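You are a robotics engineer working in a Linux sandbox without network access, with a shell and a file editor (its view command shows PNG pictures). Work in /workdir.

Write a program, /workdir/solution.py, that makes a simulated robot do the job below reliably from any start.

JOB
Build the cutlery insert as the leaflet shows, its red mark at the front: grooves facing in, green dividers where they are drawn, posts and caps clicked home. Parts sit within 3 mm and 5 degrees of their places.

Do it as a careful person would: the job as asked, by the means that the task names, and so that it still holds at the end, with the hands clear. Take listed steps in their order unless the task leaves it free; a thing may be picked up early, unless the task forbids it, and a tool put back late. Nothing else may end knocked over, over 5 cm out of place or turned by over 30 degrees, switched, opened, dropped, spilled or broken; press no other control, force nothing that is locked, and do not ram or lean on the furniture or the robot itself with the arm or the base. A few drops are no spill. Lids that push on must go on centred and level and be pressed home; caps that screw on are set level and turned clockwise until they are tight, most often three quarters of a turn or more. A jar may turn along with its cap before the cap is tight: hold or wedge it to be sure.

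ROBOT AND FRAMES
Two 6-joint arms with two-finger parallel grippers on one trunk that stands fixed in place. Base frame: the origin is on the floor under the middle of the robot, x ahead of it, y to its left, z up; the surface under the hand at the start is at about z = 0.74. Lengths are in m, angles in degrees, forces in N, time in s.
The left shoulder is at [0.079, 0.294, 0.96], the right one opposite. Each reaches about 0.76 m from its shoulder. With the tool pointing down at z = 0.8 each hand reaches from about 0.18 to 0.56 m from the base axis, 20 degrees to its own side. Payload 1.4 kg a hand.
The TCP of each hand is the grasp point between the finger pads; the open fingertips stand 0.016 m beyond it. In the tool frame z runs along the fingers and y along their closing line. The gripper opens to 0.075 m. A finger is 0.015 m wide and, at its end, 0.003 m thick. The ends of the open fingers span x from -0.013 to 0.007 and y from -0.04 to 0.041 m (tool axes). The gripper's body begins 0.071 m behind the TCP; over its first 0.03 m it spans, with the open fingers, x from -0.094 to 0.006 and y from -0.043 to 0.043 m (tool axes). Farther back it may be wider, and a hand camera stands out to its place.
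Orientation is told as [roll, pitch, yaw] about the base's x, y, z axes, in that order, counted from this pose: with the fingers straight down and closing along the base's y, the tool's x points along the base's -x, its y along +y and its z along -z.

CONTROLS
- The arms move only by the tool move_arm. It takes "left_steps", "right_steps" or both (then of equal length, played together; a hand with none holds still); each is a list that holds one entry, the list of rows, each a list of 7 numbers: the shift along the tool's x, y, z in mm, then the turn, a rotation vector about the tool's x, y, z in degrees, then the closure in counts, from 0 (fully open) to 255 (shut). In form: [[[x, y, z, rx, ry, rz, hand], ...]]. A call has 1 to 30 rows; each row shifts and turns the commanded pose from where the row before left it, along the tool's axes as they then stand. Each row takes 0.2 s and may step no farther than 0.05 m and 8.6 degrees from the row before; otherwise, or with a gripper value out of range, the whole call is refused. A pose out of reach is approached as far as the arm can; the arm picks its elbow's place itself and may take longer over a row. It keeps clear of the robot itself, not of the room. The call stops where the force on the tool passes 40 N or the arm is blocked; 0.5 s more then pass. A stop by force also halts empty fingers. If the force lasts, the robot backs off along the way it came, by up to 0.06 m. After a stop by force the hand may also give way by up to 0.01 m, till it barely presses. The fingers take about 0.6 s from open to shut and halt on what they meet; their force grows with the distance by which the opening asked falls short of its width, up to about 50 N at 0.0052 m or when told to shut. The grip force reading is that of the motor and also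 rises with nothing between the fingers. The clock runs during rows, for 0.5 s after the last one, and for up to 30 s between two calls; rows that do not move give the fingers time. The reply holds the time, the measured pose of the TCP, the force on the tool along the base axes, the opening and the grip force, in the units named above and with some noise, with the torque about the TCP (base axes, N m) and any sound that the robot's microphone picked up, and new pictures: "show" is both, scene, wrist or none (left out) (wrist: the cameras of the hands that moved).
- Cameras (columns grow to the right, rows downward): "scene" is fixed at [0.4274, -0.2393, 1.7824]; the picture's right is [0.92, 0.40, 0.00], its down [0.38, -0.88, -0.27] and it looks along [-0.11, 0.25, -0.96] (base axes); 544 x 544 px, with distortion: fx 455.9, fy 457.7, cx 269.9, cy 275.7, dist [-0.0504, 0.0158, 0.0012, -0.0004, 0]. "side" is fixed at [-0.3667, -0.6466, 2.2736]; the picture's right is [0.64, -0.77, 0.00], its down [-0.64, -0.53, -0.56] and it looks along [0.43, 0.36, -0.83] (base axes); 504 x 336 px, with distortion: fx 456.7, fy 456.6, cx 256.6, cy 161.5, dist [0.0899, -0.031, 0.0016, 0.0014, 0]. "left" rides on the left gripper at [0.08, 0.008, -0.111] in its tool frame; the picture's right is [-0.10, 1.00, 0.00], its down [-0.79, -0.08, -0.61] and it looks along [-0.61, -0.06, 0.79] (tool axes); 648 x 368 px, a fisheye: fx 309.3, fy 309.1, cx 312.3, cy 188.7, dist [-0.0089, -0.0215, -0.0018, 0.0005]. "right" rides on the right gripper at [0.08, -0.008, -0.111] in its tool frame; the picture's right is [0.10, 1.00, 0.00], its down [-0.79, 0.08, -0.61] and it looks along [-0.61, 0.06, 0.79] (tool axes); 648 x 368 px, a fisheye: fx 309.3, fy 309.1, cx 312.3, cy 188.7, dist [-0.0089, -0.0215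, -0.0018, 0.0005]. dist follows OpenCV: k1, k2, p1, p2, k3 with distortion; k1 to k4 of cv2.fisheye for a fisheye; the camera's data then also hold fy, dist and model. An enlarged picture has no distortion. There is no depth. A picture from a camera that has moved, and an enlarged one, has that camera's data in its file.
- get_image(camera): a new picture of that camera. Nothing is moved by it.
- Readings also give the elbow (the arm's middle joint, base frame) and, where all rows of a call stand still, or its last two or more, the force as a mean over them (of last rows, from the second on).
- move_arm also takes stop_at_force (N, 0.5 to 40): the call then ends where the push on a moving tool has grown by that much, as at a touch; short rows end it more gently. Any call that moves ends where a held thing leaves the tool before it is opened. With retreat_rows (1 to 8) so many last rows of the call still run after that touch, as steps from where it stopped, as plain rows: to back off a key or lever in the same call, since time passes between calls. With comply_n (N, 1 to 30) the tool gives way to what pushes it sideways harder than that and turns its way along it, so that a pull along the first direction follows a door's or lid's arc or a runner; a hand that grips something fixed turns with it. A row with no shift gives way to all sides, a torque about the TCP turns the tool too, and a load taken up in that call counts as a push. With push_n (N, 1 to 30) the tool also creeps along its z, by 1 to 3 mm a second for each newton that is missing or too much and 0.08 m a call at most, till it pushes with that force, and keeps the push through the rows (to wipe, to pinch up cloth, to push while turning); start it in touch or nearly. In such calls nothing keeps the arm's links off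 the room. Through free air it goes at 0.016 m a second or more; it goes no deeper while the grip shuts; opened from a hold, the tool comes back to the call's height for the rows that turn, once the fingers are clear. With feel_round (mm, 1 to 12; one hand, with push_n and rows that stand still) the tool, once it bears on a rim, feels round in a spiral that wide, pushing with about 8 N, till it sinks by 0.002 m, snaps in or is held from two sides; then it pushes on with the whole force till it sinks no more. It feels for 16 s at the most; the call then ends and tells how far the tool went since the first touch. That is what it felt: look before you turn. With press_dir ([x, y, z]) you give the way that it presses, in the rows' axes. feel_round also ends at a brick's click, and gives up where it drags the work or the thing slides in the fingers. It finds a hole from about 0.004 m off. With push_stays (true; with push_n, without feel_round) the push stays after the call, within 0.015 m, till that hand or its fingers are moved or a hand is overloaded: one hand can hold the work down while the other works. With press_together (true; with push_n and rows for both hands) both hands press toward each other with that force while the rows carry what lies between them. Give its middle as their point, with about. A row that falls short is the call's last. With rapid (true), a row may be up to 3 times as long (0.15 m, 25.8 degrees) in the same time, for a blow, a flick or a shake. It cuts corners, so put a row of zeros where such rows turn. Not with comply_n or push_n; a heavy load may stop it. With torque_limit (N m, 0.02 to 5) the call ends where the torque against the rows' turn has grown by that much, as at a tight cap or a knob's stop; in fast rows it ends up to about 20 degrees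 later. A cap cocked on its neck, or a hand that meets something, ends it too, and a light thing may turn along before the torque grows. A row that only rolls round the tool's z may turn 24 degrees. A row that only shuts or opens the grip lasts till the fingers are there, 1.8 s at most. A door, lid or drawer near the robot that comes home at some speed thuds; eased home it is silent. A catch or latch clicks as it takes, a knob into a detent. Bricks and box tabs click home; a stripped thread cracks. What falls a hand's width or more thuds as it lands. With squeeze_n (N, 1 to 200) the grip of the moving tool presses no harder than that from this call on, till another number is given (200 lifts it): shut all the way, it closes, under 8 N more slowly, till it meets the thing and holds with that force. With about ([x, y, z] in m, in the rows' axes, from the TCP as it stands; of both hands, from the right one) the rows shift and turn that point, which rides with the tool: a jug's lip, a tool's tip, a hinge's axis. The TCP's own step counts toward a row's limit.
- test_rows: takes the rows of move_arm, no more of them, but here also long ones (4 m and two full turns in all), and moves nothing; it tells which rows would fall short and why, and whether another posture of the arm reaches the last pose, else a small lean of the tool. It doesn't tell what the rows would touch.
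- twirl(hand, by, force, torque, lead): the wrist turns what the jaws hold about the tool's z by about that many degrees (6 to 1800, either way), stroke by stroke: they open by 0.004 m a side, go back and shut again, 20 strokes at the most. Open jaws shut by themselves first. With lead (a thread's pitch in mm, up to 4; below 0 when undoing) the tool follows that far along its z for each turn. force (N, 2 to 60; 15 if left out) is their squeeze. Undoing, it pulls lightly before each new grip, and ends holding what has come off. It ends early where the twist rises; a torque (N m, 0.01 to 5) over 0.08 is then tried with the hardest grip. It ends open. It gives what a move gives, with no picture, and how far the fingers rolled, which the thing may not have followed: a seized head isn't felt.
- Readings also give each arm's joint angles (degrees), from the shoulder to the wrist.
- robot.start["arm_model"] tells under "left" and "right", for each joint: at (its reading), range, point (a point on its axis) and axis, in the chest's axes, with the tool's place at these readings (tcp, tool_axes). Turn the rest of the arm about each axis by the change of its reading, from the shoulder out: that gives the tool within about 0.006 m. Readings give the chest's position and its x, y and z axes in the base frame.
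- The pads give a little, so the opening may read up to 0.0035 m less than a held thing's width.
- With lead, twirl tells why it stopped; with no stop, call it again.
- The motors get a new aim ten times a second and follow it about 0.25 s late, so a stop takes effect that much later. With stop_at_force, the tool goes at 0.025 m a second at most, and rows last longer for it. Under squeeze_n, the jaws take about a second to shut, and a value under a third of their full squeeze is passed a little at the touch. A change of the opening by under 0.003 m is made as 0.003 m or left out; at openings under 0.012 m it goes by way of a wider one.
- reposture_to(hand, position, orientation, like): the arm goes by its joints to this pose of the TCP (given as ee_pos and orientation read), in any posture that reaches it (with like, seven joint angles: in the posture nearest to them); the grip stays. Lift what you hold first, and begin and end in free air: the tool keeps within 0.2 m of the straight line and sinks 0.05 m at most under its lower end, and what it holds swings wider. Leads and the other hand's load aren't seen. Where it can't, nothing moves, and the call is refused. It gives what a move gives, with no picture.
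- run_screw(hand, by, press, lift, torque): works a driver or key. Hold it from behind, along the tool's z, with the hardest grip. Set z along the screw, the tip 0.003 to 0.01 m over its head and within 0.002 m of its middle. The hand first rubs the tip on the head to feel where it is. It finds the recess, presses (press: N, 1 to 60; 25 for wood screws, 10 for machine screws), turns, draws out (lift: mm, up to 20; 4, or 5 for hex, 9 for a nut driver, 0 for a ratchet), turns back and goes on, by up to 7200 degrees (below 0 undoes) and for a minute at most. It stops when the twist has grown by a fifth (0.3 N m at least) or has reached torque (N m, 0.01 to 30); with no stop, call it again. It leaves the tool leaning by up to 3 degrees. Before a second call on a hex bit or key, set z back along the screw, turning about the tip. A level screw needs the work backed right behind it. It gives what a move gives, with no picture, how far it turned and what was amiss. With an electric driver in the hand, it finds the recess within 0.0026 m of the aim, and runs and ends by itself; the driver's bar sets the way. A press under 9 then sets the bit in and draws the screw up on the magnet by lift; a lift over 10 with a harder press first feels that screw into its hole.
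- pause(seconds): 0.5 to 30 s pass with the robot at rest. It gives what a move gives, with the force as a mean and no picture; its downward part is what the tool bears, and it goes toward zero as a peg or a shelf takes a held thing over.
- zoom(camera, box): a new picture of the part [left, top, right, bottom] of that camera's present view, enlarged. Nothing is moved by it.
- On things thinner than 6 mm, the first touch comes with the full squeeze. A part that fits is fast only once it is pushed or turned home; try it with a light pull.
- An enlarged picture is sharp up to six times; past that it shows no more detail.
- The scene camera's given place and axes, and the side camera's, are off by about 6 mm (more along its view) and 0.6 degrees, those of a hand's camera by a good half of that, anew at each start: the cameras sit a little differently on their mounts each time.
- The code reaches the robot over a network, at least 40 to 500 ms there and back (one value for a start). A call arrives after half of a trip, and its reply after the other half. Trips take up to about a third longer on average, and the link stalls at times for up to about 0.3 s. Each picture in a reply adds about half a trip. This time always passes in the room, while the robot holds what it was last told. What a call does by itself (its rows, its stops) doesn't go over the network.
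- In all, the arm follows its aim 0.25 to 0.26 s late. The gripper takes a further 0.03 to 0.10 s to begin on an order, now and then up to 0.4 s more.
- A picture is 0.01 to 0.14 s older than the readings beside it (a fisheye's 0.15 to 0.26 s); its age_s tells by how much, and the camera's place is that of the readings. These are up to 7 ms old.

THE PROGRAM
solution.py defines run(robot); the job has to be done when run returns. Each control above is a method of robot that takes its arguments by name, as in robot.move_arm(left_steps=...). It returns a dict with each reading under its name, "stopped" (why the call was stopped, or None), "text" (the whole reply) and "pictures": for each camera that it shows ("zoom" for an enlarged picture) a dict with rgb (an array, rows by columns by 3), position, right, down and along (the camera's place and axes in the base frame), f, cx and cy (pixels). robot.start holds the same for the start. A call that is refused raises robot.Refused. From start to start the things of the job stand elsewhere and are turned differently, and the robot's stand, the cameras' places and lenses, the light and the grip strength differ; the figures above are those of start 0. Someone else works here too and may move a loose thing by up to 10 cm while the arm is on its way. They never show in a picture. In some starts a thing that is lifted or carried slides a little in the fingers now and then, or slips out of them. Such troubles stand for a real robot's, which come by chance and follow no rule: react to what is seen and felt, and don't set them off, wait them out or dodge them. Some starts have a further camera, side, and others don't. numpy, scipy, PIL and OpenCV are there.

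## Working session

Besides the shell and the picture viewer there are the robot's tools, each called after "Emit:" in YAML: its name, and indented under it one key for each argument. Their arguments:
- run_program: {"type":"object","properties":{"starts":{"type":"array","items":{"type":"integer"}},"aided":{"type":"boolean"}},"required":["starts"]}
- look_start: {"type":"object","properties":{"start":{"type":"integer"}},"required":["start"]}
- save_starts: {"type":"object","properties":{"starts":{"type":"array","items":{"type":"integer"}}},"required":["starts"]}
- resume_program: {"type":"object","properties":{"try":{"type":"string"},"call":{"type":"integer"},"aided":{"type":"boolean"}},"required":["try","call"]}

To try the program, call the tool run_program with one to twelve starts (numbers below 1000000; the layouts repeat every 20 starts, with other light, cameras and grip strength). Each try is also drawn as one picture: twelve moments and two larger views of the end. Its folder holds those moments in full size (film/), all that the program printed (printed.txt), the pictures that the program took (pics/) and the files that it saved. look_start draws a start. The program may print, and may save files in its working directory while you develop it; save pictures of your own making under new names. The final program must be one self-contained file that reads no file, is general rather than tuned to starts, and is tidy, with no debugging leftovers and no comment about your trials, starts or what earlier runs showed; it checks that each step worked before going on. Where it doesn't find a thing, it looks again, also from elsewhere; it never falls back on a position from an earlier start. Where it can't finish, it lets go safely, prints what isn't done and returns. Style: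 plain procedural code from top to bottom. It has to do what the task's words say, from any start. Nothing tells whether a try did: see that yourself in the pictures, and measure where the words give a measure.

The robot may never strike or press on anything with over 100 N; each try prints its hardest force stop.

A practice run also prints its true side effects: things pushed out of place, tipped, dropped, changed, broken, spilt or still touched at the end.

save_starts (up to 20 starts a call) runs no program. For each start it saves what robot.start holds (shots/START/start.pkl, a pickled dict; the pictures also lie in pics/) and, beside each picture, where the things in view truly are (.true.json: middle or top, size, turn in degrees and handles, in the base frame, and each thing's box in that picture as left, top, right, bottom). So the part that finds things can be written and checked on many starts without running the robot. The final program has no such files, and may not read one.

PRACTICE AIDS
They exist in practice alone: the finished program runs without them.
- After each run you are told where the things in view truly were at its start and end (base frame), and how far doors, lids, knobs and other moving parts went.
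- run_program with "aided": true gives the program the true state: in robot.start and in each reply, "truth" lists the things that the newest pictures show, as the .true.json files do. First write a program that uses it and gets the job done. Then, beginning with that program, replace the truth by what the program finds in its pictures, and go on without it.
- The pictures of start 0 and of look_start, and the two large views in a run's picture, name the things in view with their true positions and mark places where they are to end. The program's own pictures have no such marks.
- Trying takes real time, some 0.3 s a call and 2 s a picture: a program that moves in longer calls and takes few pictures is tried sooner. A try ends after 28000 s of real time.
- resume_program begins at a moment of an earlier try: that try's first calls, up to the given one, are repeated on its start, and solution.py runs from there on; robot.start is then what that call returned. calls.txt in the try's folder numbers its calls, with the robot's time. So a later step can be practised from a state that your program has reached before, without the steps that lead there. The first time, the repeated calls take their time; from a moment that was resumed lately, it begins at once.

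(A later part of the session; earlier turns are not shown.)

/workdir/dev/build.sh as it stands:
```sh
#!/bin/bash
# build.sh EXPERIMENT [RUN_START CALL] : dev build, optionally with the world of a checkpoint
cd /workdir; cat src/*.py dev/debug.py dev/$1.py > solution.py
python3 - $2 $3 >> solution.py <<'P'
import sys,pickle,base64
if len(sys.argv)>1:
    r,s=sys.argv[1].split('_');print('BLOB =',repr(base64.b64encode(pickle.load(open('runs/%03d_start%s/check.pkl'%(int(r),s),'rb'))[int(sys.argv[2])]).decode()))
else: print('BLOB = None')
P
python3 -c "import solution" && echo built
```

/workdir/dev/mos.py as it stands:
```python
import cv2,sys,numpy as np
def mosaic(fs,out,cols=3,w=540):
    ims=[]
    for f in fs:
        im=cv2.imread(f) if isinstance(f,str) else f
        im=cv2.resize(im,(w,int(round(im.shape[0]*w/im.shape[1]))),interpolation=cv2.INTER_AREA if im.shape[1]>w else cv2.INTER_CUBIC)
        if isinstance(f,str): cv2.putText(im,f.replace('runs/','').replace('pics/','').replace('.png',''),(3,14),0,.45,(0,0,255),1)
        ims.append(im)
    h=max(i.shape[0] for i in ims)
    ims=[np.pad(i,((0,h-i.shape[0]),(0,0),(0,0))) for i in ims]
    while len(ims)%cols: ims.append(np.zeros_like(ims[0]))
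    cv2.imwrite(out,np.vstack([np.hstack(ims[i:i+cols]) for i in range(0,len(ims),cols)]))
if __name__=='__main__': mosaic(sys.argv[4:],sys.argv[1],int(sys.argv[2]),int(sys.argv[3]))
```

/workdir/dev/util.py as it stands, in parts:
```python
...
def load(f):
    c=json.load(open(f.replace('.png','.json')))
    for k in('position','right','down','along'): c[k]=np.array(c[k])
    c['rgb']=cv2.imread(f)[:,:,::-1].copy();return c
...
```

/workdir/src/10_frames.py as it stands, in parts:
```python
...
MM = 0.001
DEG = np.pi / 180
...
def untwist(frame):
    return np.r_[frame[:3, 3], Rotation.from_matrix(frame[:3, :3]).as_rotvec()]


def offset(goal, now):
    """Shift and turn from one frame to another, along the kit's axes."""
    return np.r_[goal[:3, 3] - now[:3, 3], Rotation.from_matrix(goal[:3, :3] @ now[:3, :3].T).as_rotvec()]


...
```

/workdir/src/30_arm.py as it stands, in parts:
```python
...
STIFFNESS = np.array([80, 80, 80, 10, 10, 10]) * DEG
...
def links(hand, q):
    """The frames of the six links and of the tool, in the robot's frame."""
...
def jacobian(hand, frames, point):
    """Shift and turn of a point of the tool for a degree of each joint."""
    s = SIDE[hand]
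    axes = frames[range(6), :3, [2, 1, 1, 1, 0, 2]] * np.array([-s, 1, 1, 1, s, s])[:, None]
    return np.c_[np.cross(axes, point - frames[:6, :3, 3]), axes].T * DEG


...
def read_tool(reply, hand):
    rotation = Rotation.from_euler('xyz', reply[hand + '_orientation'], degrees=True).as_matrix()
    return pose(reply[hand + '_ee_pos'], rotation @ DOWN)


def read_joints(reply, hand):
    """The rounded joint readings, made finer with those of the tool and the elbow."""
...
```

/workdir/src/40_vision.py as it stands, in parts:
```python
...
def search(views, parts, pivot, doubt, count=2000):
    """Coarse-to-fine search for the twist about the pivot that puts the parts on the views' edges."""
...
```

```bash
cd /workdir && python3 - <<'E'
import pickle,re
L=pickle.load(open('runs/013_start1/log.pkl','rb'))
for e in L:
    if e['k']=='call' and e['n']>=100: print(e['n'],[l for l in e['text'].split('\n') if l.startswith(('right_ee','right_or','right_con','right_joint','time'))])
print(L[-2]['text'])
E
python3 dev/show.py 13_1 0 5 -k fit | cut -c1-150 | awk '$4>0.15'; python3 dev/show.py 13_1 0 5 -k note | cut -c1-1500;  python3 dev/show.py 13_8 0 5 -k fit | cut -c1-150 | awk '$4>0.15'; python3 dev/show.py 13_1 -z 2 3
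```

```text
100 ['time_s: 183.5', 'right_ee_pos: [0.5438, -0.1402, 0.7917]', 'right_orientation: [-0.4, -32.3, 1.6]', 'right_contact_force: [-0.5, -0.4, 0.8]', 'right_joint angles: [20.3, 44.7, 0.0, 89.6, 14.9, 100.3, 16.0]']
103 ['time_s: 186.6', 'right_ee_pos: [0.5431, -0.1399, 0.7909]', 'right_orientation: [-0.5, -32.2, 1.6]', 'right_contact_force: [0.3, -0.4, 1.4]', 'right_joint angles: [20.3, 44.8, 0.0, 89.7, 14.9, 100.3, 16.0]']
104 ['time_s: 187.8', 'right_ee_pos: [0.5425, -0.1407, 0.789]', 'right_orientation: [-0.4, -31.9, 1.6]', 'right_contact_force: [0.6, 0.7, 4.9]', 'right_joint angles: [20.2, 44.9, 0.0, 89.8, 14.9, 100.1, 16.0]']
105 ['time_s: 189.0', 'right_ee_pos: [0.5418, -0.1406, 0.7885]', 'right_orientation: [-0.5, -31.8, 1.7]', 'right_contact_force: [-0.8, -0.4, 6.6]', 'right_joint angles: [20.3, 45.0, 0.0, 89.7, 15.0, 100.1, 15.9]']
106 ['time_s: 190.2', 'right_ee_pos: [0.5411, -0.1408, 0.7877]', 'right_orientation: [-0.6, -31.6, 1.8]', 'right_contact_force: [0.7, -0.3, 11.2]', 'right_joint angles: [20.3, 45.0, 0.0, 89.8, 15.1, 100.1, 15.9]']
107 ['time_s: 191.4', 'right_ee_pos: [0.5396, -0.1413, 0.787]', 'right_orientation: [-0.7, -31.2, 1.8]', 'right_contact_force: [-0.1, -0.1, 13.9]', 'right_joint angles: [20.2, 45.1, 0.0, 89.8, 15.5, 100.0, 15.9]']
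108 ['time_s: 192.6', 'right_ee_pos: [0.5393, -0.1417, 0.7862]', 'right_orientation: [-0.7, -31.0, 1.9]', 'right_contact_force: [0.4, 0.5, 16.2]', 'right_joint angles: [20.2, 45.1, 0.0, 89.8, 15.6, 100.0, 15.9]']
109 ['time_s: 194.3', 'right_ee_pos: [0.5446, -0.1399, 0.79]', 'right_orientation: [-0.4, -32.5, 1.5]', 'right_contact_force: [2.7, 1.3, 0.0]', 'right_joint angles: [20.3, 44.9, 0.0, 89.7, 14.4, 100.3, 16.0]']
time_s: 194.3
left_ee_pos: [0.3225, 0.2977, 1.0155]
left_orientation: [0.3, -40.7, -67.9]
left_contact_force: [-0.1, -0.4, 0.4]
left_moment: [-0.03, 0.03, 0.01]
left_grip_width: 0.0496
left_finger_force: 0.0
left_joint angles: [-16.0, -7.8, 0.0, 106.5, 75.7, 49.6, -81.8]
left_elbow: [0.045, 0.296, 1.2221]
right_ee_pos: [0.5446, -0.1399, 0.79]
right_orientation: [-0.4, -32.5, 1.5]
right_contact_force: [2.7, 1.3, 0.0]
right_moment: [-0.02, -0.05, -0.01]
right_grip_width: 0.0253
right_finger_force: 54.5
right_joint angles: [20.3, 44.9, 0.0, 89.7, 14.4, 100.3, 16.0]
right_elbow: [0.2539, -0.228, 1.1471]
right joints allow a turn about the tool's z of: [100.0, -140.0]
chest position: [-0.0, -0.0, 0.96]
chest axes: [[1.0, 0.0, 0.0], [0.0, 1.0, 0.0], [0.0, 0.0, 1.0]]
stops so far: 1
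stopped in row 2 (right hand): the arm was blocked; the commanded pose is now the measured one
n3 [2] kit 0.53 [-27.87  -2.09  -1.5   -0.03   0.33   0.51] sd [0.3  0.3  1.13 0.19 0.23 0.06] [(1, 743)]
n3 [3] kit 0.55 [-0.03 -0.02 -0.02  0.03  0.14 -0.  ] sd [0.31 0.3  1.13 0.2  0.24 0.06] [(1, 739)]
n4 [5] cap 0.57 [ 3.06 -6.89  0.02  0.   -0.   -0.  ] sd [0.32 0.38 0.3  0.1  0.1  0.1 ] [(2, 34)]
n4 [6] cap 0.53 [ 1.61 -6.93  0.01  0.    0.   -0.  ] sd [0.31 0.43 0.3  0.1  0.1  0.1 ] [(2, 32)]
n4 [7] cap 0.82 [ 3.82 -6.    0.01 -0.    0.    0.  ] sd [0.24 0.26 0.3  0.1  0.1  0.1 ] [(2, 40)]
n4 [8] cap 0.51 [-1.36  2.41 -0.01 -0.    0.   -0.  ] sd [0.43 0.6  0.3  0.1  0.1  0.1 ] [(2, 14)]
n4 [9] cap 0.80 [ 2.   -7.66  0.01 -0.    0.   -0.  ] sd [0.26 0.3  0.3  0.1  0.1  0.1 ] [(2, 40)]
n4 [10] cap 0.81 [ 2.9  -7.8   0.03 -0.    0.    0.  ] sd [0.25 0.29 0.3  0.1  0.1  0.1 ] [(2, 40)]
n4 [11] cap 0.84 [ 3.74 -5.18  0.   -0.    0.    0.  ] sd [0.23 0.24 0.3  0.1  0.1  0.1 ] [(2, 40)]
n4 [13] cap 0.50 [-0.33 -5.07  0.02 -0.    0.   -0.  ] sd [0.32 0.41 0.3  0.1  0.1  0.1 ] [(2, 32)]
n4 [14] cap 0.40 [ 2.   -9.09  0.04 -0.    0.    0.  ] sd [0.38 0.46 0.3  0.1  0.1  0.1 ] [(2, 24)]
n4 [21] cap 0.41 [ 12.55 -16.13  -0.02   0.     0.     0.  ] sd [0.28 0.32 0.3  0.1  0.1  0.1 ] [(2, 33)]
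n4 [23] cap 0.37 [  0.68 -18.33   0.02   0.     0.     0.  ] sd [0.34 0.36 0.3  0.1  0.1  0.1 ] [(2, 28)]
n4 [25] cap 0.42 [-3.59 -7.45  0.03  0.    0.    0.  ] sd [0.36 0.5  0.3  0.1  0.1  0.1 ] [(2, 24)]
n4 [27] cap 0.41 [ 3.39 -2.67  0.01  0.    0.    0.  ] sd [0.34 0.52 0.3  0.1  0.1  0.1 ] [(2, 28)]
n4 [28] cap 0.39 [ 4.85 -8.69  0.04  0.   -0.   -0.  ] sd [0.47 0.54 0.3  0.1  0.1  0.1 ] [(2, 16)]
n4 discs [[-290.0, -420.0, 0.4], [-290.0, -372.0, 0.43], [-238.0, -420.0, 0.55], [-174.0, 416.0, 0.81], [-146.0, 370.0, 0.69], [-124.0, 340.0, 0.69], [-102.0, 310.0, 0.69], [-80.0, 280.0, 0.69], [-58.0, 250.0, 0.69], [-42.0, 228.0, 0.68], [-22.0, -184.0, 0.76], [6.0, 416.0, 0.39], [10.0, 212.0, 0.55], [22.0, -184.0, 0.88], [28.0, -228.0, 0.51], [30.0, -412.0, 0.5], [46.0, -316.0, 0.36], [56.0, -274.0, 0.47], [66.0, -226.0, 0.48], [66.0, -184.0, 0.96], [70.0, 214.0, 0.56], [88.0, 296.0, 0.45], [90.0, -362.0, 0.53], [90.0, -270.0, 0.72], [94.0, -320.0, 0.84], [154.0, -28.0, 0.81], [166.0, -122.0, 0.82], [166.0, 42.0, 0.85], [172.0, 132.0, 0.81]]
n5 leaflet 0.83 [ 1.15 -0.    1.2  -0.   -0.    1.19 -0.   -0.    1.17  0.    0.    1.17]
n3 [2] kit 0.52 [94.12 41.89 -6.5  -0.12 -0.46 -0.27] sd [0.36 0.3  1.24 0.21 0.21 0.07] [(1, 729)]
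n3 [3] kit 0.60 [ 0.02 -0.01  0.28 -0.08 -0.18 -0.01] sd [0.35 0.27 1.08 0.21 0.23 0.06] [(1, 727)]
n4 [5] cap 0.45 [ 4.91 -1.25  0.01 -0.    0.   -0.  ] sd [0.35 0.34 0.3  0.1  0.1  0.1 ] [(2, 20)]
n4 [6] cap 0.41 [ 8.19 -0.4  -0.   -0.    0.   -0.  ] sd [0.4 0.3 0.3 0.1 0.1 0.1] [(2, 24)]
n4 [7] cap 0.43 [ 4.97 -0.08  0.02 -0.    0.    0.  ] sd [0.35 0.34 0.3  0.1  0.1  0.1 ] [(2, 22)]
n4 [8] cap 0.47 [ 4.35  0.35  0.02 -0.    0.   -0.  ] sd [0.38 0.32 0.3  0.1  0.1  0.1 ] [(2, 22)]
n4 [11] cap 0.44 [ 7.5  -5.97  0.01  0.   -0.    0.  ] sd [0.33 0.28 0.3  0.1  0.1  0.1 ] [(2, 27)]
n4 [12] cap 0.75 [ 5.21 -3.93 -0.01  0.   -0.   -0.  ] sd [0.31 0.28 0.3  0.1  0.1  0.1 ] [(2, 40)]
n4 [13] cap 0.78 [ 5.23 -3.73  0.01  0.   -0.   -0.  ] sd [0.3  0.27 0.3  0.1  0.1  0.1 ] [(2, 40)]
n4 [14] cap 0.81 [ 5.22 -3.59  0.01  0.   -0.   -0.  ] sd [0.31 0.27 0.3  0.1  0.1  0.1 ] [(2, 40)]
n4 [15] cap 0.77 [ 7.21 -2.42  0.02  0.   -0.   -0.  ] sd [0.3  0.25 0.3  0.1  0.1  0.1 ] [(2, 40)]
n4 [24] cap 0.33 [11.04 -6.83  0.03  0.    0.   -0.  ] sd [0.38 0.34 0.3  0.1  0.1  0.1 ] [(2, 20)]
n4 [26] cap 0.40 [ 4.21 -4.52  0.01 -0.    0.   -0.  ] sd [0.43 0.44 0.3  0.1  0.1  0.1 ] [(2, 20)]
n4 [28] cap 0.60 [ 3.64  6.77  0.04 -0.    0.   -0.  ] sd [0.55 0.45 0.3  0.1  0.1  0.1 ] [(2, 15)]
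n4 [30] cap 0.47 [ 3.62 12.8   0.04 -0.   -0.   -0.  ] sd [0.49 0.5  0.3  0.1  0.1  0.1 ] [(2, 18)]
```

View /workdir/v/a.png

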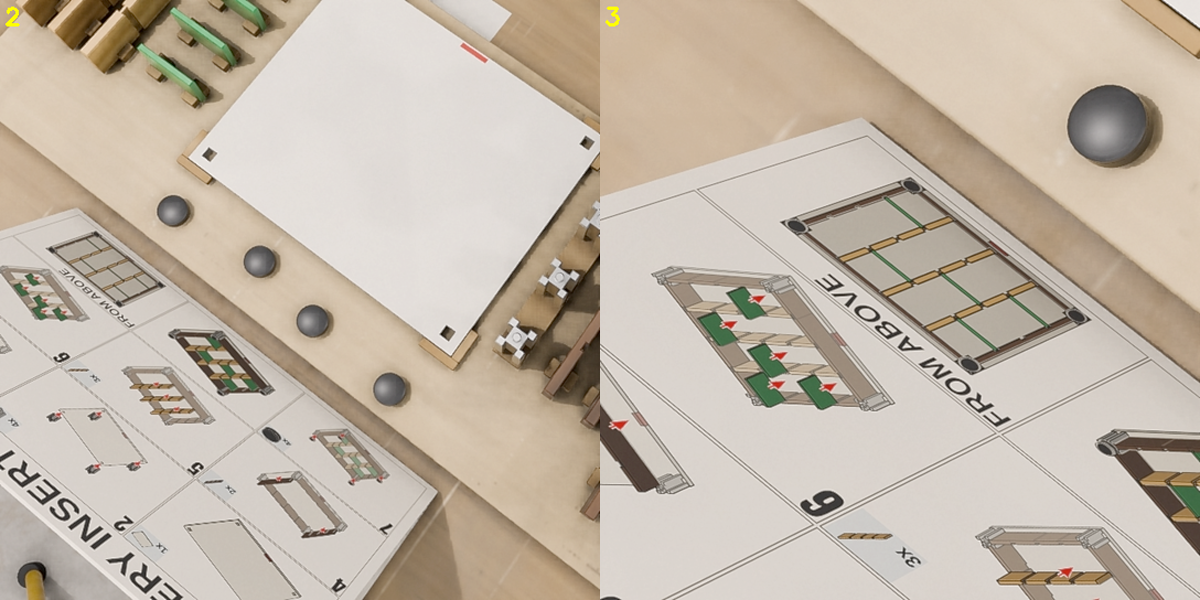

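```bash
cd /workdir && cat > dev/x5.py <<'E'
def run(robot):
    def tell(r, tag):
        print(tag, r['time_s'], r['right_ee_pos'], r['right_orientation'], r['right_contact_force'], r['right_joint angles'], [l for l in r['text'].split('\n') if not l.startswith(('left','right','time','chest'))])
    r = robot.move_arm(right_steps=[[[0,0,0,0,0,0,255]]]); tell(r, 0)
    down = (read_tool(r, 'right')[:3, :3].T @ [0, 0, -1]).tolist()
    for f in (8, 16, 24, 30):
        r = robot.move_arm(right_steps=[[[0,0,0,0,0,0,255]]*10], push_n=f, press_dir=down); tell(r, f)
        r = robot.move_arm(right_steps=[[[0,0,0,0,0,0,255]]]); tell(r, 'after')
E
dev/build.sh x5
```

```text
built
```

Emit:
resume_program:
  try: "013_start1"
  call: 102

```text
start 1: the program ran to its end; ended at 202 s after 9 calls; force stops 0; side effects: ct post is still touched; picture: runs/014_start1/film.png
truly, at the start (base frame, m): long dark wall middle [0.47, 0.362, 0.777], turned 0.0 degrees; short dark wall middle [0.44, 0.28, 0.777], turned 0.0 degrees; long dark wall middle [0.47, 0.321, 0.777], turned 0.0 degrees; short dark wall middle [0.44, 0.239, 0.777], turned 0.0 degrees; pale long divider middle [0.44, -0.28, 0.777], turned 0.0 degrees; pale long divider middle [0.44, -0.321, 0.777], turned 0.0 degrees; pale long divider middle [0.44, -0.362, 0.777], turned 0.0 degrees; green cross divider middle [0.33, -0.212, 0.777], turned -90.0 degrees; green cross divider middle [0.375, -0.212, 0.777], turned -90.0 degrees; green cross divider middle [0.42, -0.212, 0.777], turned -90.0 degrees; green cross divider middle [0.465, -0.212, 0.777], turned -90.0 degrees; green cross divider middle [0.51, -0.212, 0.777], turned -90.0 degrees; slotted corner post middle [0.335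, 0.192, 0.786], turned -90.0 degrees; black post cap middle [0.616, 0.126, 0.758], turned 135.0 degrees; slotted corner post middle [0.397, 0.192, 0.786], turned -90.0 degrees; black post cap middle [0.61, 0.035, 0.758], turned -90.0 degrees
truly, at the end (base frame, m): long dark wall middle [0.47, 0.362, 0.777], turned 0.0 degrees; short dark wall middle [0.44, 0.28, 0.777], turned 0.0 degrees; long dark wall middle [0.47, 0.321, 0.777], turned 0.0 degrees; short dark wall middle [0.44, 0.239, 0.777], turned 0.0 degrees; pale long divider middle [0.44, -0.28, 0.777], turned 0.0 degrees; pale long divider middle [0.44, -0.321, 0.777], turned 0.0 degrees; pale long divider middle [0.44, -0.362, 0.777], turned 0.0 degrees; green cross divider middle [0.33, -0.212, 0.777], turned -90.0 degrees; green cross divider middle [0.375, -0.212, 0.777], turned -90.0 degrees; green cross divider middle [0.42, -0.212, 0.777], turned -90.0 degrees; green cross divider middle [0.465, -0.212, 0.777], turned -90.0 degrees; green cross divider middle [0.51, -0.212, 0.777], turned -90.0 degrees; slotted corner post middle [0.549, -0.137, 0.786], turned -180.0 degrees; black post cap middle [0.616, 0.126, 0.758], turned 135.0 degrees; slotted corner post middle [0.397, 0.192, 0.786], turned -90.0 degrees; black post cap middle [0.25, 0.04, 0.746], turned 166.0 degrees
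0 186.0 [0.544, -0.1403, 0.7919] [-0.4, -32.3, 1.6] [-0.3, -0.6, 0.6] [20.2, 44.7, 0.0, 89.6, 14.9, 100.3, 16.0] []
8 188.8 [0.5449, -0.1404, 0.789] [-0.4, -32.4, 1.5] [-4.9, -2.0, 7.8] [20.2, 45.1, 0.0, 89.6, 14.4, 100.3, 16.0] []
after 189.9 [0.5449, -0.1404, 0.789] [-0.4, -32.4, 1.5] [-3.1, -0.8, 9.4] [20.2, 45.1, 0.0, 89.6, 14.3, 100.3, 16.0] []
16 192.7 [0.5457, -0.1399, 0.7881] [-0.3, -32.6, 1.5] [-8.0, -1.6, 16.3] [20.2, 45.3, 0.0, 89.7, 13.9, 100.3, 16.0] []
after 193.6 [0.5457, -0.1399, 0.7881] [-0.3, -32.6, 1.5] [-7.8, -1.5, 16.1] [20.2, 45.3, 0.0, 89.7, 13.9, 100.3, 16.0] []
24 196.5 [0.5465, -0.1401, 0.7869] [-0.8, -32.9, 1.7] [-14.1, -2.4, 24.6] [20.3, 45.5, 0.0, 89.7, 13.5, 100.8, 15.9] []
after 197.5 [0.5463, -0.1405, 0.786] [-0.9, -32.8, 1.6] [-16.6, -5.1, 23.6] [20.3, 45.6, 0.0, 89.7, 13.5, 100.9, 15.9] ['heard: snap']
30 200.4 [0.546, -0.1404, 0.7846] [-1.0, -32.8, 1.7] [-20.3, -4.9, 29.3] [20.4, 45.8, 0.0, 89.7, 13.4, 101.0, 16.0] []
after 201.4 [0.546, -0.1404, 0.7846] [-1.0, -32.8, 1.7] [-20.7, -5.9, 29.4] [20.4, 45.8, 0.0, 89.7, 13.4, 101.0, 16.0] []
```

```bash
cd /workdir && cat > dev/blk.py <<'E'
from plan import *
np.set_printoptions(precision=1,suppress=True)
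import re,ast
def get(run,n,hand):
    L=pickle.load(open(f'runs/{run}/log.pkl','rb'))
    t=[e for e in L if e['k']=='call' and e['n']==n][0]['text']
    q=ast.literal_eval(re.search(hand+r'_joint angles: (.*)',t).group(1));return np.delete(q,2)
for run,n0,n,hand,F in (('013_start1',100,108,'right',18),('013_start1',100,108,'right',21),('012_start0',42,48,'right',24),('012_start0',102,110,'left',30),('012_start0',177,184,'left',27)):
    q0,q=get(run,n0,hand),get(run,n,hand);fr=links(hand,q0);p=fr[6,:3,3]-(0,0,.035)
    cmd=q0-jacobian(hand,fr,p)[2]/DEG/STIFFNESS*F
    e=offset(links(hand,cmd)[6],links(hand,q)[6]);print(run,F,cmd-q,e[:3]/MM,round(norm(e[:3])/MM),round(norm(e[3:])/DEG,1))
E
python3 dev/blk.py
```

```text
013_start1 18 [ 0.1  5.9  3.7  8.2 -1.3  0.1] [-77.4 -23.6 -68.7] 106 17.9
013_start1 21 [ 0.1  7.   4.4  9.7 -1.5  0.1] [-92.2 -28.3 -78.2] 124 21.1
012_start0 24 [0.2 6.9 4.3 3.3 3.9 0.4] [-60.9 -28.2 -66.1] 94 15.1
012_start0 30 [-0.1  8.8  4.3 -1.1  2.7  0.3] [-47.5  25.3 -79.3] 96 12.2
012_start0 27 [ 0.   4.1  3.4 -0.7 -1.7 -0.1] [-31.   17.5 -26.2] 44 7.0
```

```bash
cd /workdir && cat > dev/x5.py <<'E'
def run(robot):
    def tell(r, tag):
        print(tag, r['time_s'], r['right_ee_pos'], r['right_orientation'], r['right_contact_force'], r['right_joint angles'], [l for l in r['text'].split('\n') if not l.startswith(('left','right','time','chest'))])
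    r = robot.move_arm(right_steps=[[[0,0,0,0,0,0,255]]]); tell(r, 0)
    q0 = read_joints(r, 'right'); fr = links('right', q0); aim = fr[6]
    r = robot.reposture_to(hand='right', position=r['right_ee_pos'], orientation=r['right_orientation'], like=r['right_joint angles']); tell(r, 'repost')
    lead = -jacobian('right', fr, fr[6, :3, 3] - (0, 0, .035))[2] / DEG / STIFFNESS
    F = 0
    for f in (9, 18, 24, 30):
        rows = []
        for F in range(F + 3, f + 1, 3):
            goal = links('right', q0 + lead * F)[6]; s = untwist(inv(aim) @ goal); rows.append([*(s[:3] / MM).tolist(), *(s[3:] / DEG).tolist(), 255]); before, aim = aim, goal
        down = (before[:3, :3].T @ [0, 0, -1]).tolist()
        r = robot.move_arm(right_steps=[rows + [[0,0,0,0,0,0,255]]*2], push_n=f, press_dir=down); tell(r, f)
        if r['stopped']: break
    r = robot.pause(seconds=1); tell(r, 'pause')
    try:
        r = robot.reposture_to(hand='right', position=r['right_ee_pos'], orientation=r['right_orientation'], like=r['right_joint angles']); tell(r, 'repost')
    except robot.Refused as e: print('refused', e)
    r = robot.move_arm(right_steps=[[[0,0,0,0,0,0,255]]*2]); tell(r, 'after')
E
dev/build.sh x5
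```

```text
built
```

Emit:
resume_program:
  try: "013_start1"
  call: 102

```text
start 1: the program ran to its end; ended at 198 s after 9 calls; force stops 0; side effects: ct post is still touched; picture: runs/015_start1/film.png
truly, at the start (base frame, m): long dark wall middle [0.47, 0.362, 0.777], turned 0.0 degrees; short dark wall middle [0.44, 0.28, 0.777], turned 0.0 degrees; long dark wall middle [0.47, 0.321, 0.777], turned 0.0 degrees; short dark wall middle [0.44, 0.239, 0.777], turned 0.0 degrees; pale long divider middle [0.44, -0.28, 0.777], turned 0.0 degrees; pale long divider middle [0.44, -0.321, 0.777], turned 0.0 degrees; pale long divider middle [0.44, -0.362, 0.777], turned 0.0 degrees; green cross divider middle [0.33, -0.212, 0.777], turned -90.0 degrees; green cross divider middle [0.375, -0.212, 0.777], turned -90.0 degrees; green cross divider middle [0.42, -0.212, 0.777], turned -90.0 degrees; green cross divider middle [0.465, -0.212, 0.777], turned -90.0 degrees; green cross divider middle [0.51, -0.212, 0.777], turned -90.0 degrees; slotted corner post middle [0.335, 0.192, 0.786], turned -90.0 degrees; black post cap middle [0.616, 0.126, 0.758], turned 135.0 degrees; slotted corner post middle [0.397, 0.192, 0.786], turned -90.0 degrees; black post cap middle [0.61, 0.035, 0.758], turned -90.0 degrees
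truly, at the end (base frame, m): long dark wall middle [0.47, 0.362, 0.777], turned 0.0 degrees; short dark wall middle [0.44, 0.28, 0.777], turned 0.0 degrees; long dark wall middle [0.47, 0.321, 0.777], turned 0.0 degrees; short dark wall middle [0.44, 0.239, 0.777], turned 0.0 degrees; pale long divider middle [0.44, -0.28, 0.777], turned 0.0 degrees; pale long divider middle [0.44, -0.321, 0.777], turned 0.0 degrees; pale long divider middle [0.44, -0.362, 0.777], turned 0.0 degrees; green cross divider middle [0.33, -0.212, 0.777], turned -90.0 degrees; green cross divider middle [0.375, -0.212, 0.777], turned -90.0 degrees; green cross divider middle [0.42, -0.212, 0.777], turned -90.0 degrees; green cross divider middle [0.465, -0.212, 0.777], turned -90.0 degrees; green cross divider middle [0.51, -0.212, 0.777], turned -90.0 degrees; slotted corner post middle [0.548, -0.138, 0.786], turned -180.0 degrees; black post cap middle [0.616, 0.126, 0.758], turned 135.0 degrees; slotted corner post middle [0.397, 0.192, 0.786], turned -90.0 degrees; black post cap middle [0.25, 0.04, 0.746], turned 166.0 degrees
0 186.0 [0.5438, -0.1403, 0.7917] [-0.4, -32.3, 1.6] [-1.0, -0.2, 1.0] [20.2, 44.7, 0.0, 89.6, 14.9, 100.3, 16.0] []
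repost 187.1 [0.5437, -0.1398, 0.792] [-0.4, -32.3, 1.6] [-1.6, -1.1, 0.1] [20.3, 44.7, 0.0, 89.6, 14.9, 100.3, 16.0] []
9 188.9 [0.5423, -0.1405, 0.7882] [-0.5, -32.0, 1.8] [0.3, 0.3, 10.3] [20.3, 45.0, 0.0, 89.8, 14.7, 100.2, 15.9] []
18 190.7 [0.5398, -0.1419, 0.7851] [-0.7, -31.1, 1.8] [-5.6, -1.5, 21.7] [20.2, 45.4, 0.0, 89.6, 15.4, 100.1, 15.9] ['heard: snap']
24 192.3 [0.5358, -0.1429, 0.7793] [-1.1, -30.1, 2.0] [-4.1, 0.0, 25.2] [20.2, 45.8, 0.0, 90.0, 15.6, 100.1, 15.9] []
30 193.8 [0.5435, -0.1402, 0.7882] [-0.6, -32.1, 1.6] [-2.6, -0.8, 6.4] [20.3, 45.2, 0.0, 89.5, 14.7, 100.4, 16.0] ['stops so far: 1', 'stopped in row 4 (right hand): the arm was blocked; the commanded pose is now the measured one']
pause 195.7 [0.5435, -0.1401, 0.7883] [-0.5, -32.1, 1.6] [-1.3, -1.6, 3.3] [20.3, 45.2, 0.0, 89.5, 14.8, 100.3, 16.0] ['stops so far: 1']
repost 196.7 [0.5439, -0.1396, 0.7893] [-0.5, -32.2, 1.6] [1.4, 0.7, 0.2] [20.4, 45.1, 0.0, 89.5, 14.7, 100.4, 16.1] ['stops so far: 1']
after 197.9 [0.544, -0.14, 0.789] [-0.5, -32.2, 1.5] [0.2, 0.0, 0.6] [20.3, 45.1, 0.0, 89.5, 14.7, 100.4, 16.1] ['stops so far: 1']
```

```bash
cd /workdir && cat > dev/x5.py <<'E'
def run(robot):
    def tell(r, tag):
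        print(tag, r['time_s'], r['right_ee_pos'], r['right_orientation'], r['right_contact_force'], [l for l in r['text'].split('\n') if not l.startswith(('left','right','time','chest'))])
    r = robot.move_arm(right_steps=[[[0,0,0,0,0,0,255]]]); tell(r, 0)
    q0 = read_joints(r, 'right'); fr = links('right', q0); aim = fr[6]
    r = robot.reposture_to(hand='right', position=r['right_ee_pos'], orientation=r['right_orientation'], like=r['right_joint angles'])
    lead = -jacobian('right', fr, fr[6, :3, 3] - (0, 0, .035))[2] / DEG / STIFFNESS
    for F in range(6, 40, 3):
        goal = links('right', q0 + lead * F)[6]; s = untwist(inv(aim) @ goal); rows = [[*(s[:3] / MM).tolist(), *(s[3:] / DEG).tolist(), 255]]
        way = goal[:3, 3] - fr[6, :3, 3]; lag = norm(way); way /= lag
        r = robot.move_arm(right_steps=[rows + [[0,0,0,0,0,0,255]]], push_n=float(-F * way[2]), press_dir=(aim[:3, :3].T @ way).tolist()); tell(r, (F, round(lag * 1000)))
        aim = goal
        if r['stopped']: break
E
dev/build.sh x5
```

```text
built
```

Emit:
resume_program:
  try: "013_start1"
  call: 102

```text
start 1: the program ran to its end; ended at 197 s after 10 calls; force stops 0; side effects: ct post is still touched; picture: runs/016_start1/film.png
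truly, at the start (base frame, m): long dark wall middle [0.47, 0.362, 0.777], turned 0.0 degrees; short dark wall middle [0.44, 0.28, 0.777], turned 0.0 degrees; long dark wall middle [0.47, 0.321, 0.777], turned 0.0 degrees; short dark wall middle [0.44, 0.239, 0.777], turned 0.0 degrees; pale long divider middle [0.44, -0.28, 0.777], turned 0.0 degrees; pale long divider middle [0.44, -0.321, 0.777], turned 0.0 degrees; pale long divider middle [0.44, -0.362, 0.777], turned 0.0 degrees; green cross divider middle [0.33, -0.212, 0.777], turned -90.0 degrees; green cross divider middle [0.375, -0.212, 0.777], turned -90.0 degrees; green cross divider middle [0.42, -0.212, 0.777], turned -90.0 degrees; green cross divider middle [0.465, -0.212, 0.777], turned -90.0 degrees; green cross divider middle [0.51, -0.212, 0.777], turned -90.0 degrees; slotted corner post middle [0.335, 0.192, 0.786], turned -90.0 degrees; black post cap middle [0.616, 0.126, 0.758], turned 135.0 degrees; slotted corner post middle [0.397, 0.192, 0.786], turned -90.0 degrees; black post cap middle [0.61, 0.035, 0.758], turned -90.0 degrees
truly, at the end (base frame, m): long dark wall middle [0.47, 0.362, 0.777], turned 0.0 degrees; short dark wall middle [0.44, 0.28, 0.777], turned 0.0 degrees; long dark wall middle [0.47, 0.321, 0.777], turned 0.0 degrees; short dark wall middle [0.44, 0.239, 0.777], turned 0.0 degrees; pale long divider middle [0.44, -0.28, 0.777], turned 0.0 degrees; pale long divider middle [0.44, -0.321, 0.777], turned 0.0 degrees; pale long divider middle [0.44, -0.362, 0.777], turned 0.0 degrees; green cross divider middle [0.33, -0.212, 0.777], turned -90.0 degrees; green cross divider middle [0.375, -0.212, 0.777], turned -90.0 degrees; green cross divider middle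 [0.42, -0.212, 0.777], turned -90.0 degrees; green cross divider middle [0.465, -0.212, 0.777], turned -90.0 degrees; green cross divider middle [0.51, -0.212, 0.777], turned -90.0 degrees; slotted corner post middle [0.547, -0.138, 0.786], turned -180.0 degrees; black post cap middle [0.616, 0.126, 0.758], turned 135.0 degrees; slotted corner post middle [0.397, 0.192, 0.786], turned -90.0 degrees; black post cap middle [0.25, 0.04, 0.746], turned 166.0 degrees
0 186.0 [0.5438, -0.1403, 0.7917] [-0.4, -32.3, 1.6] [-1.0, -0.2, 1.0] []
(6, 39) 188.3 [0.5425, -0.1406, 0.7887] [-0.3, -32.6, 1.6] [2.3, 0.6, 7.3] []
(9, 58) 189.5 [0.5425, -0.1408, 0.7882] [-0.1, -32.8, 1.5] [1.5, -0.1, 10.0] []
(12, 77) 190.7 [0.5406, -0.1399, 0.787] [-0.2, -32.8, 1.7] [-2.9, -0.8, 13.7] []
(15, 95) 191.9 [0.5404, -0.1418, 0.7865] [-0.2, -32.6, 1.6] [0.3, 0.5, 17.6] []
(18, 114) 193.1 [0.5375, -0.1429, 0.7833] [-0.4, -32.2, 1.6] [3.2, 0.7, 18.5] ['heard: snap']
(21, 132) 194.3 [0.5367, -0.1423, 0.7827] [-0.4, -32.1, 1.6] [1.8, 0.6, 22.4] []
(24, 149) 195.5 [0.5364, -0.1427, 0.7818] [-0.4, -32.0, 1.6] [0.7, 0.6, 26.0] []
(27, 167) 197.2 [0.5436, -0.1408, 0.7877] [0.0, -33.8, 1.1] [0.4, 0.0, 4.7] ['stops so far: 1', 'stopped in row 2 (right hand): the arm was blocked; the commanded pose is now the measured one']
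```

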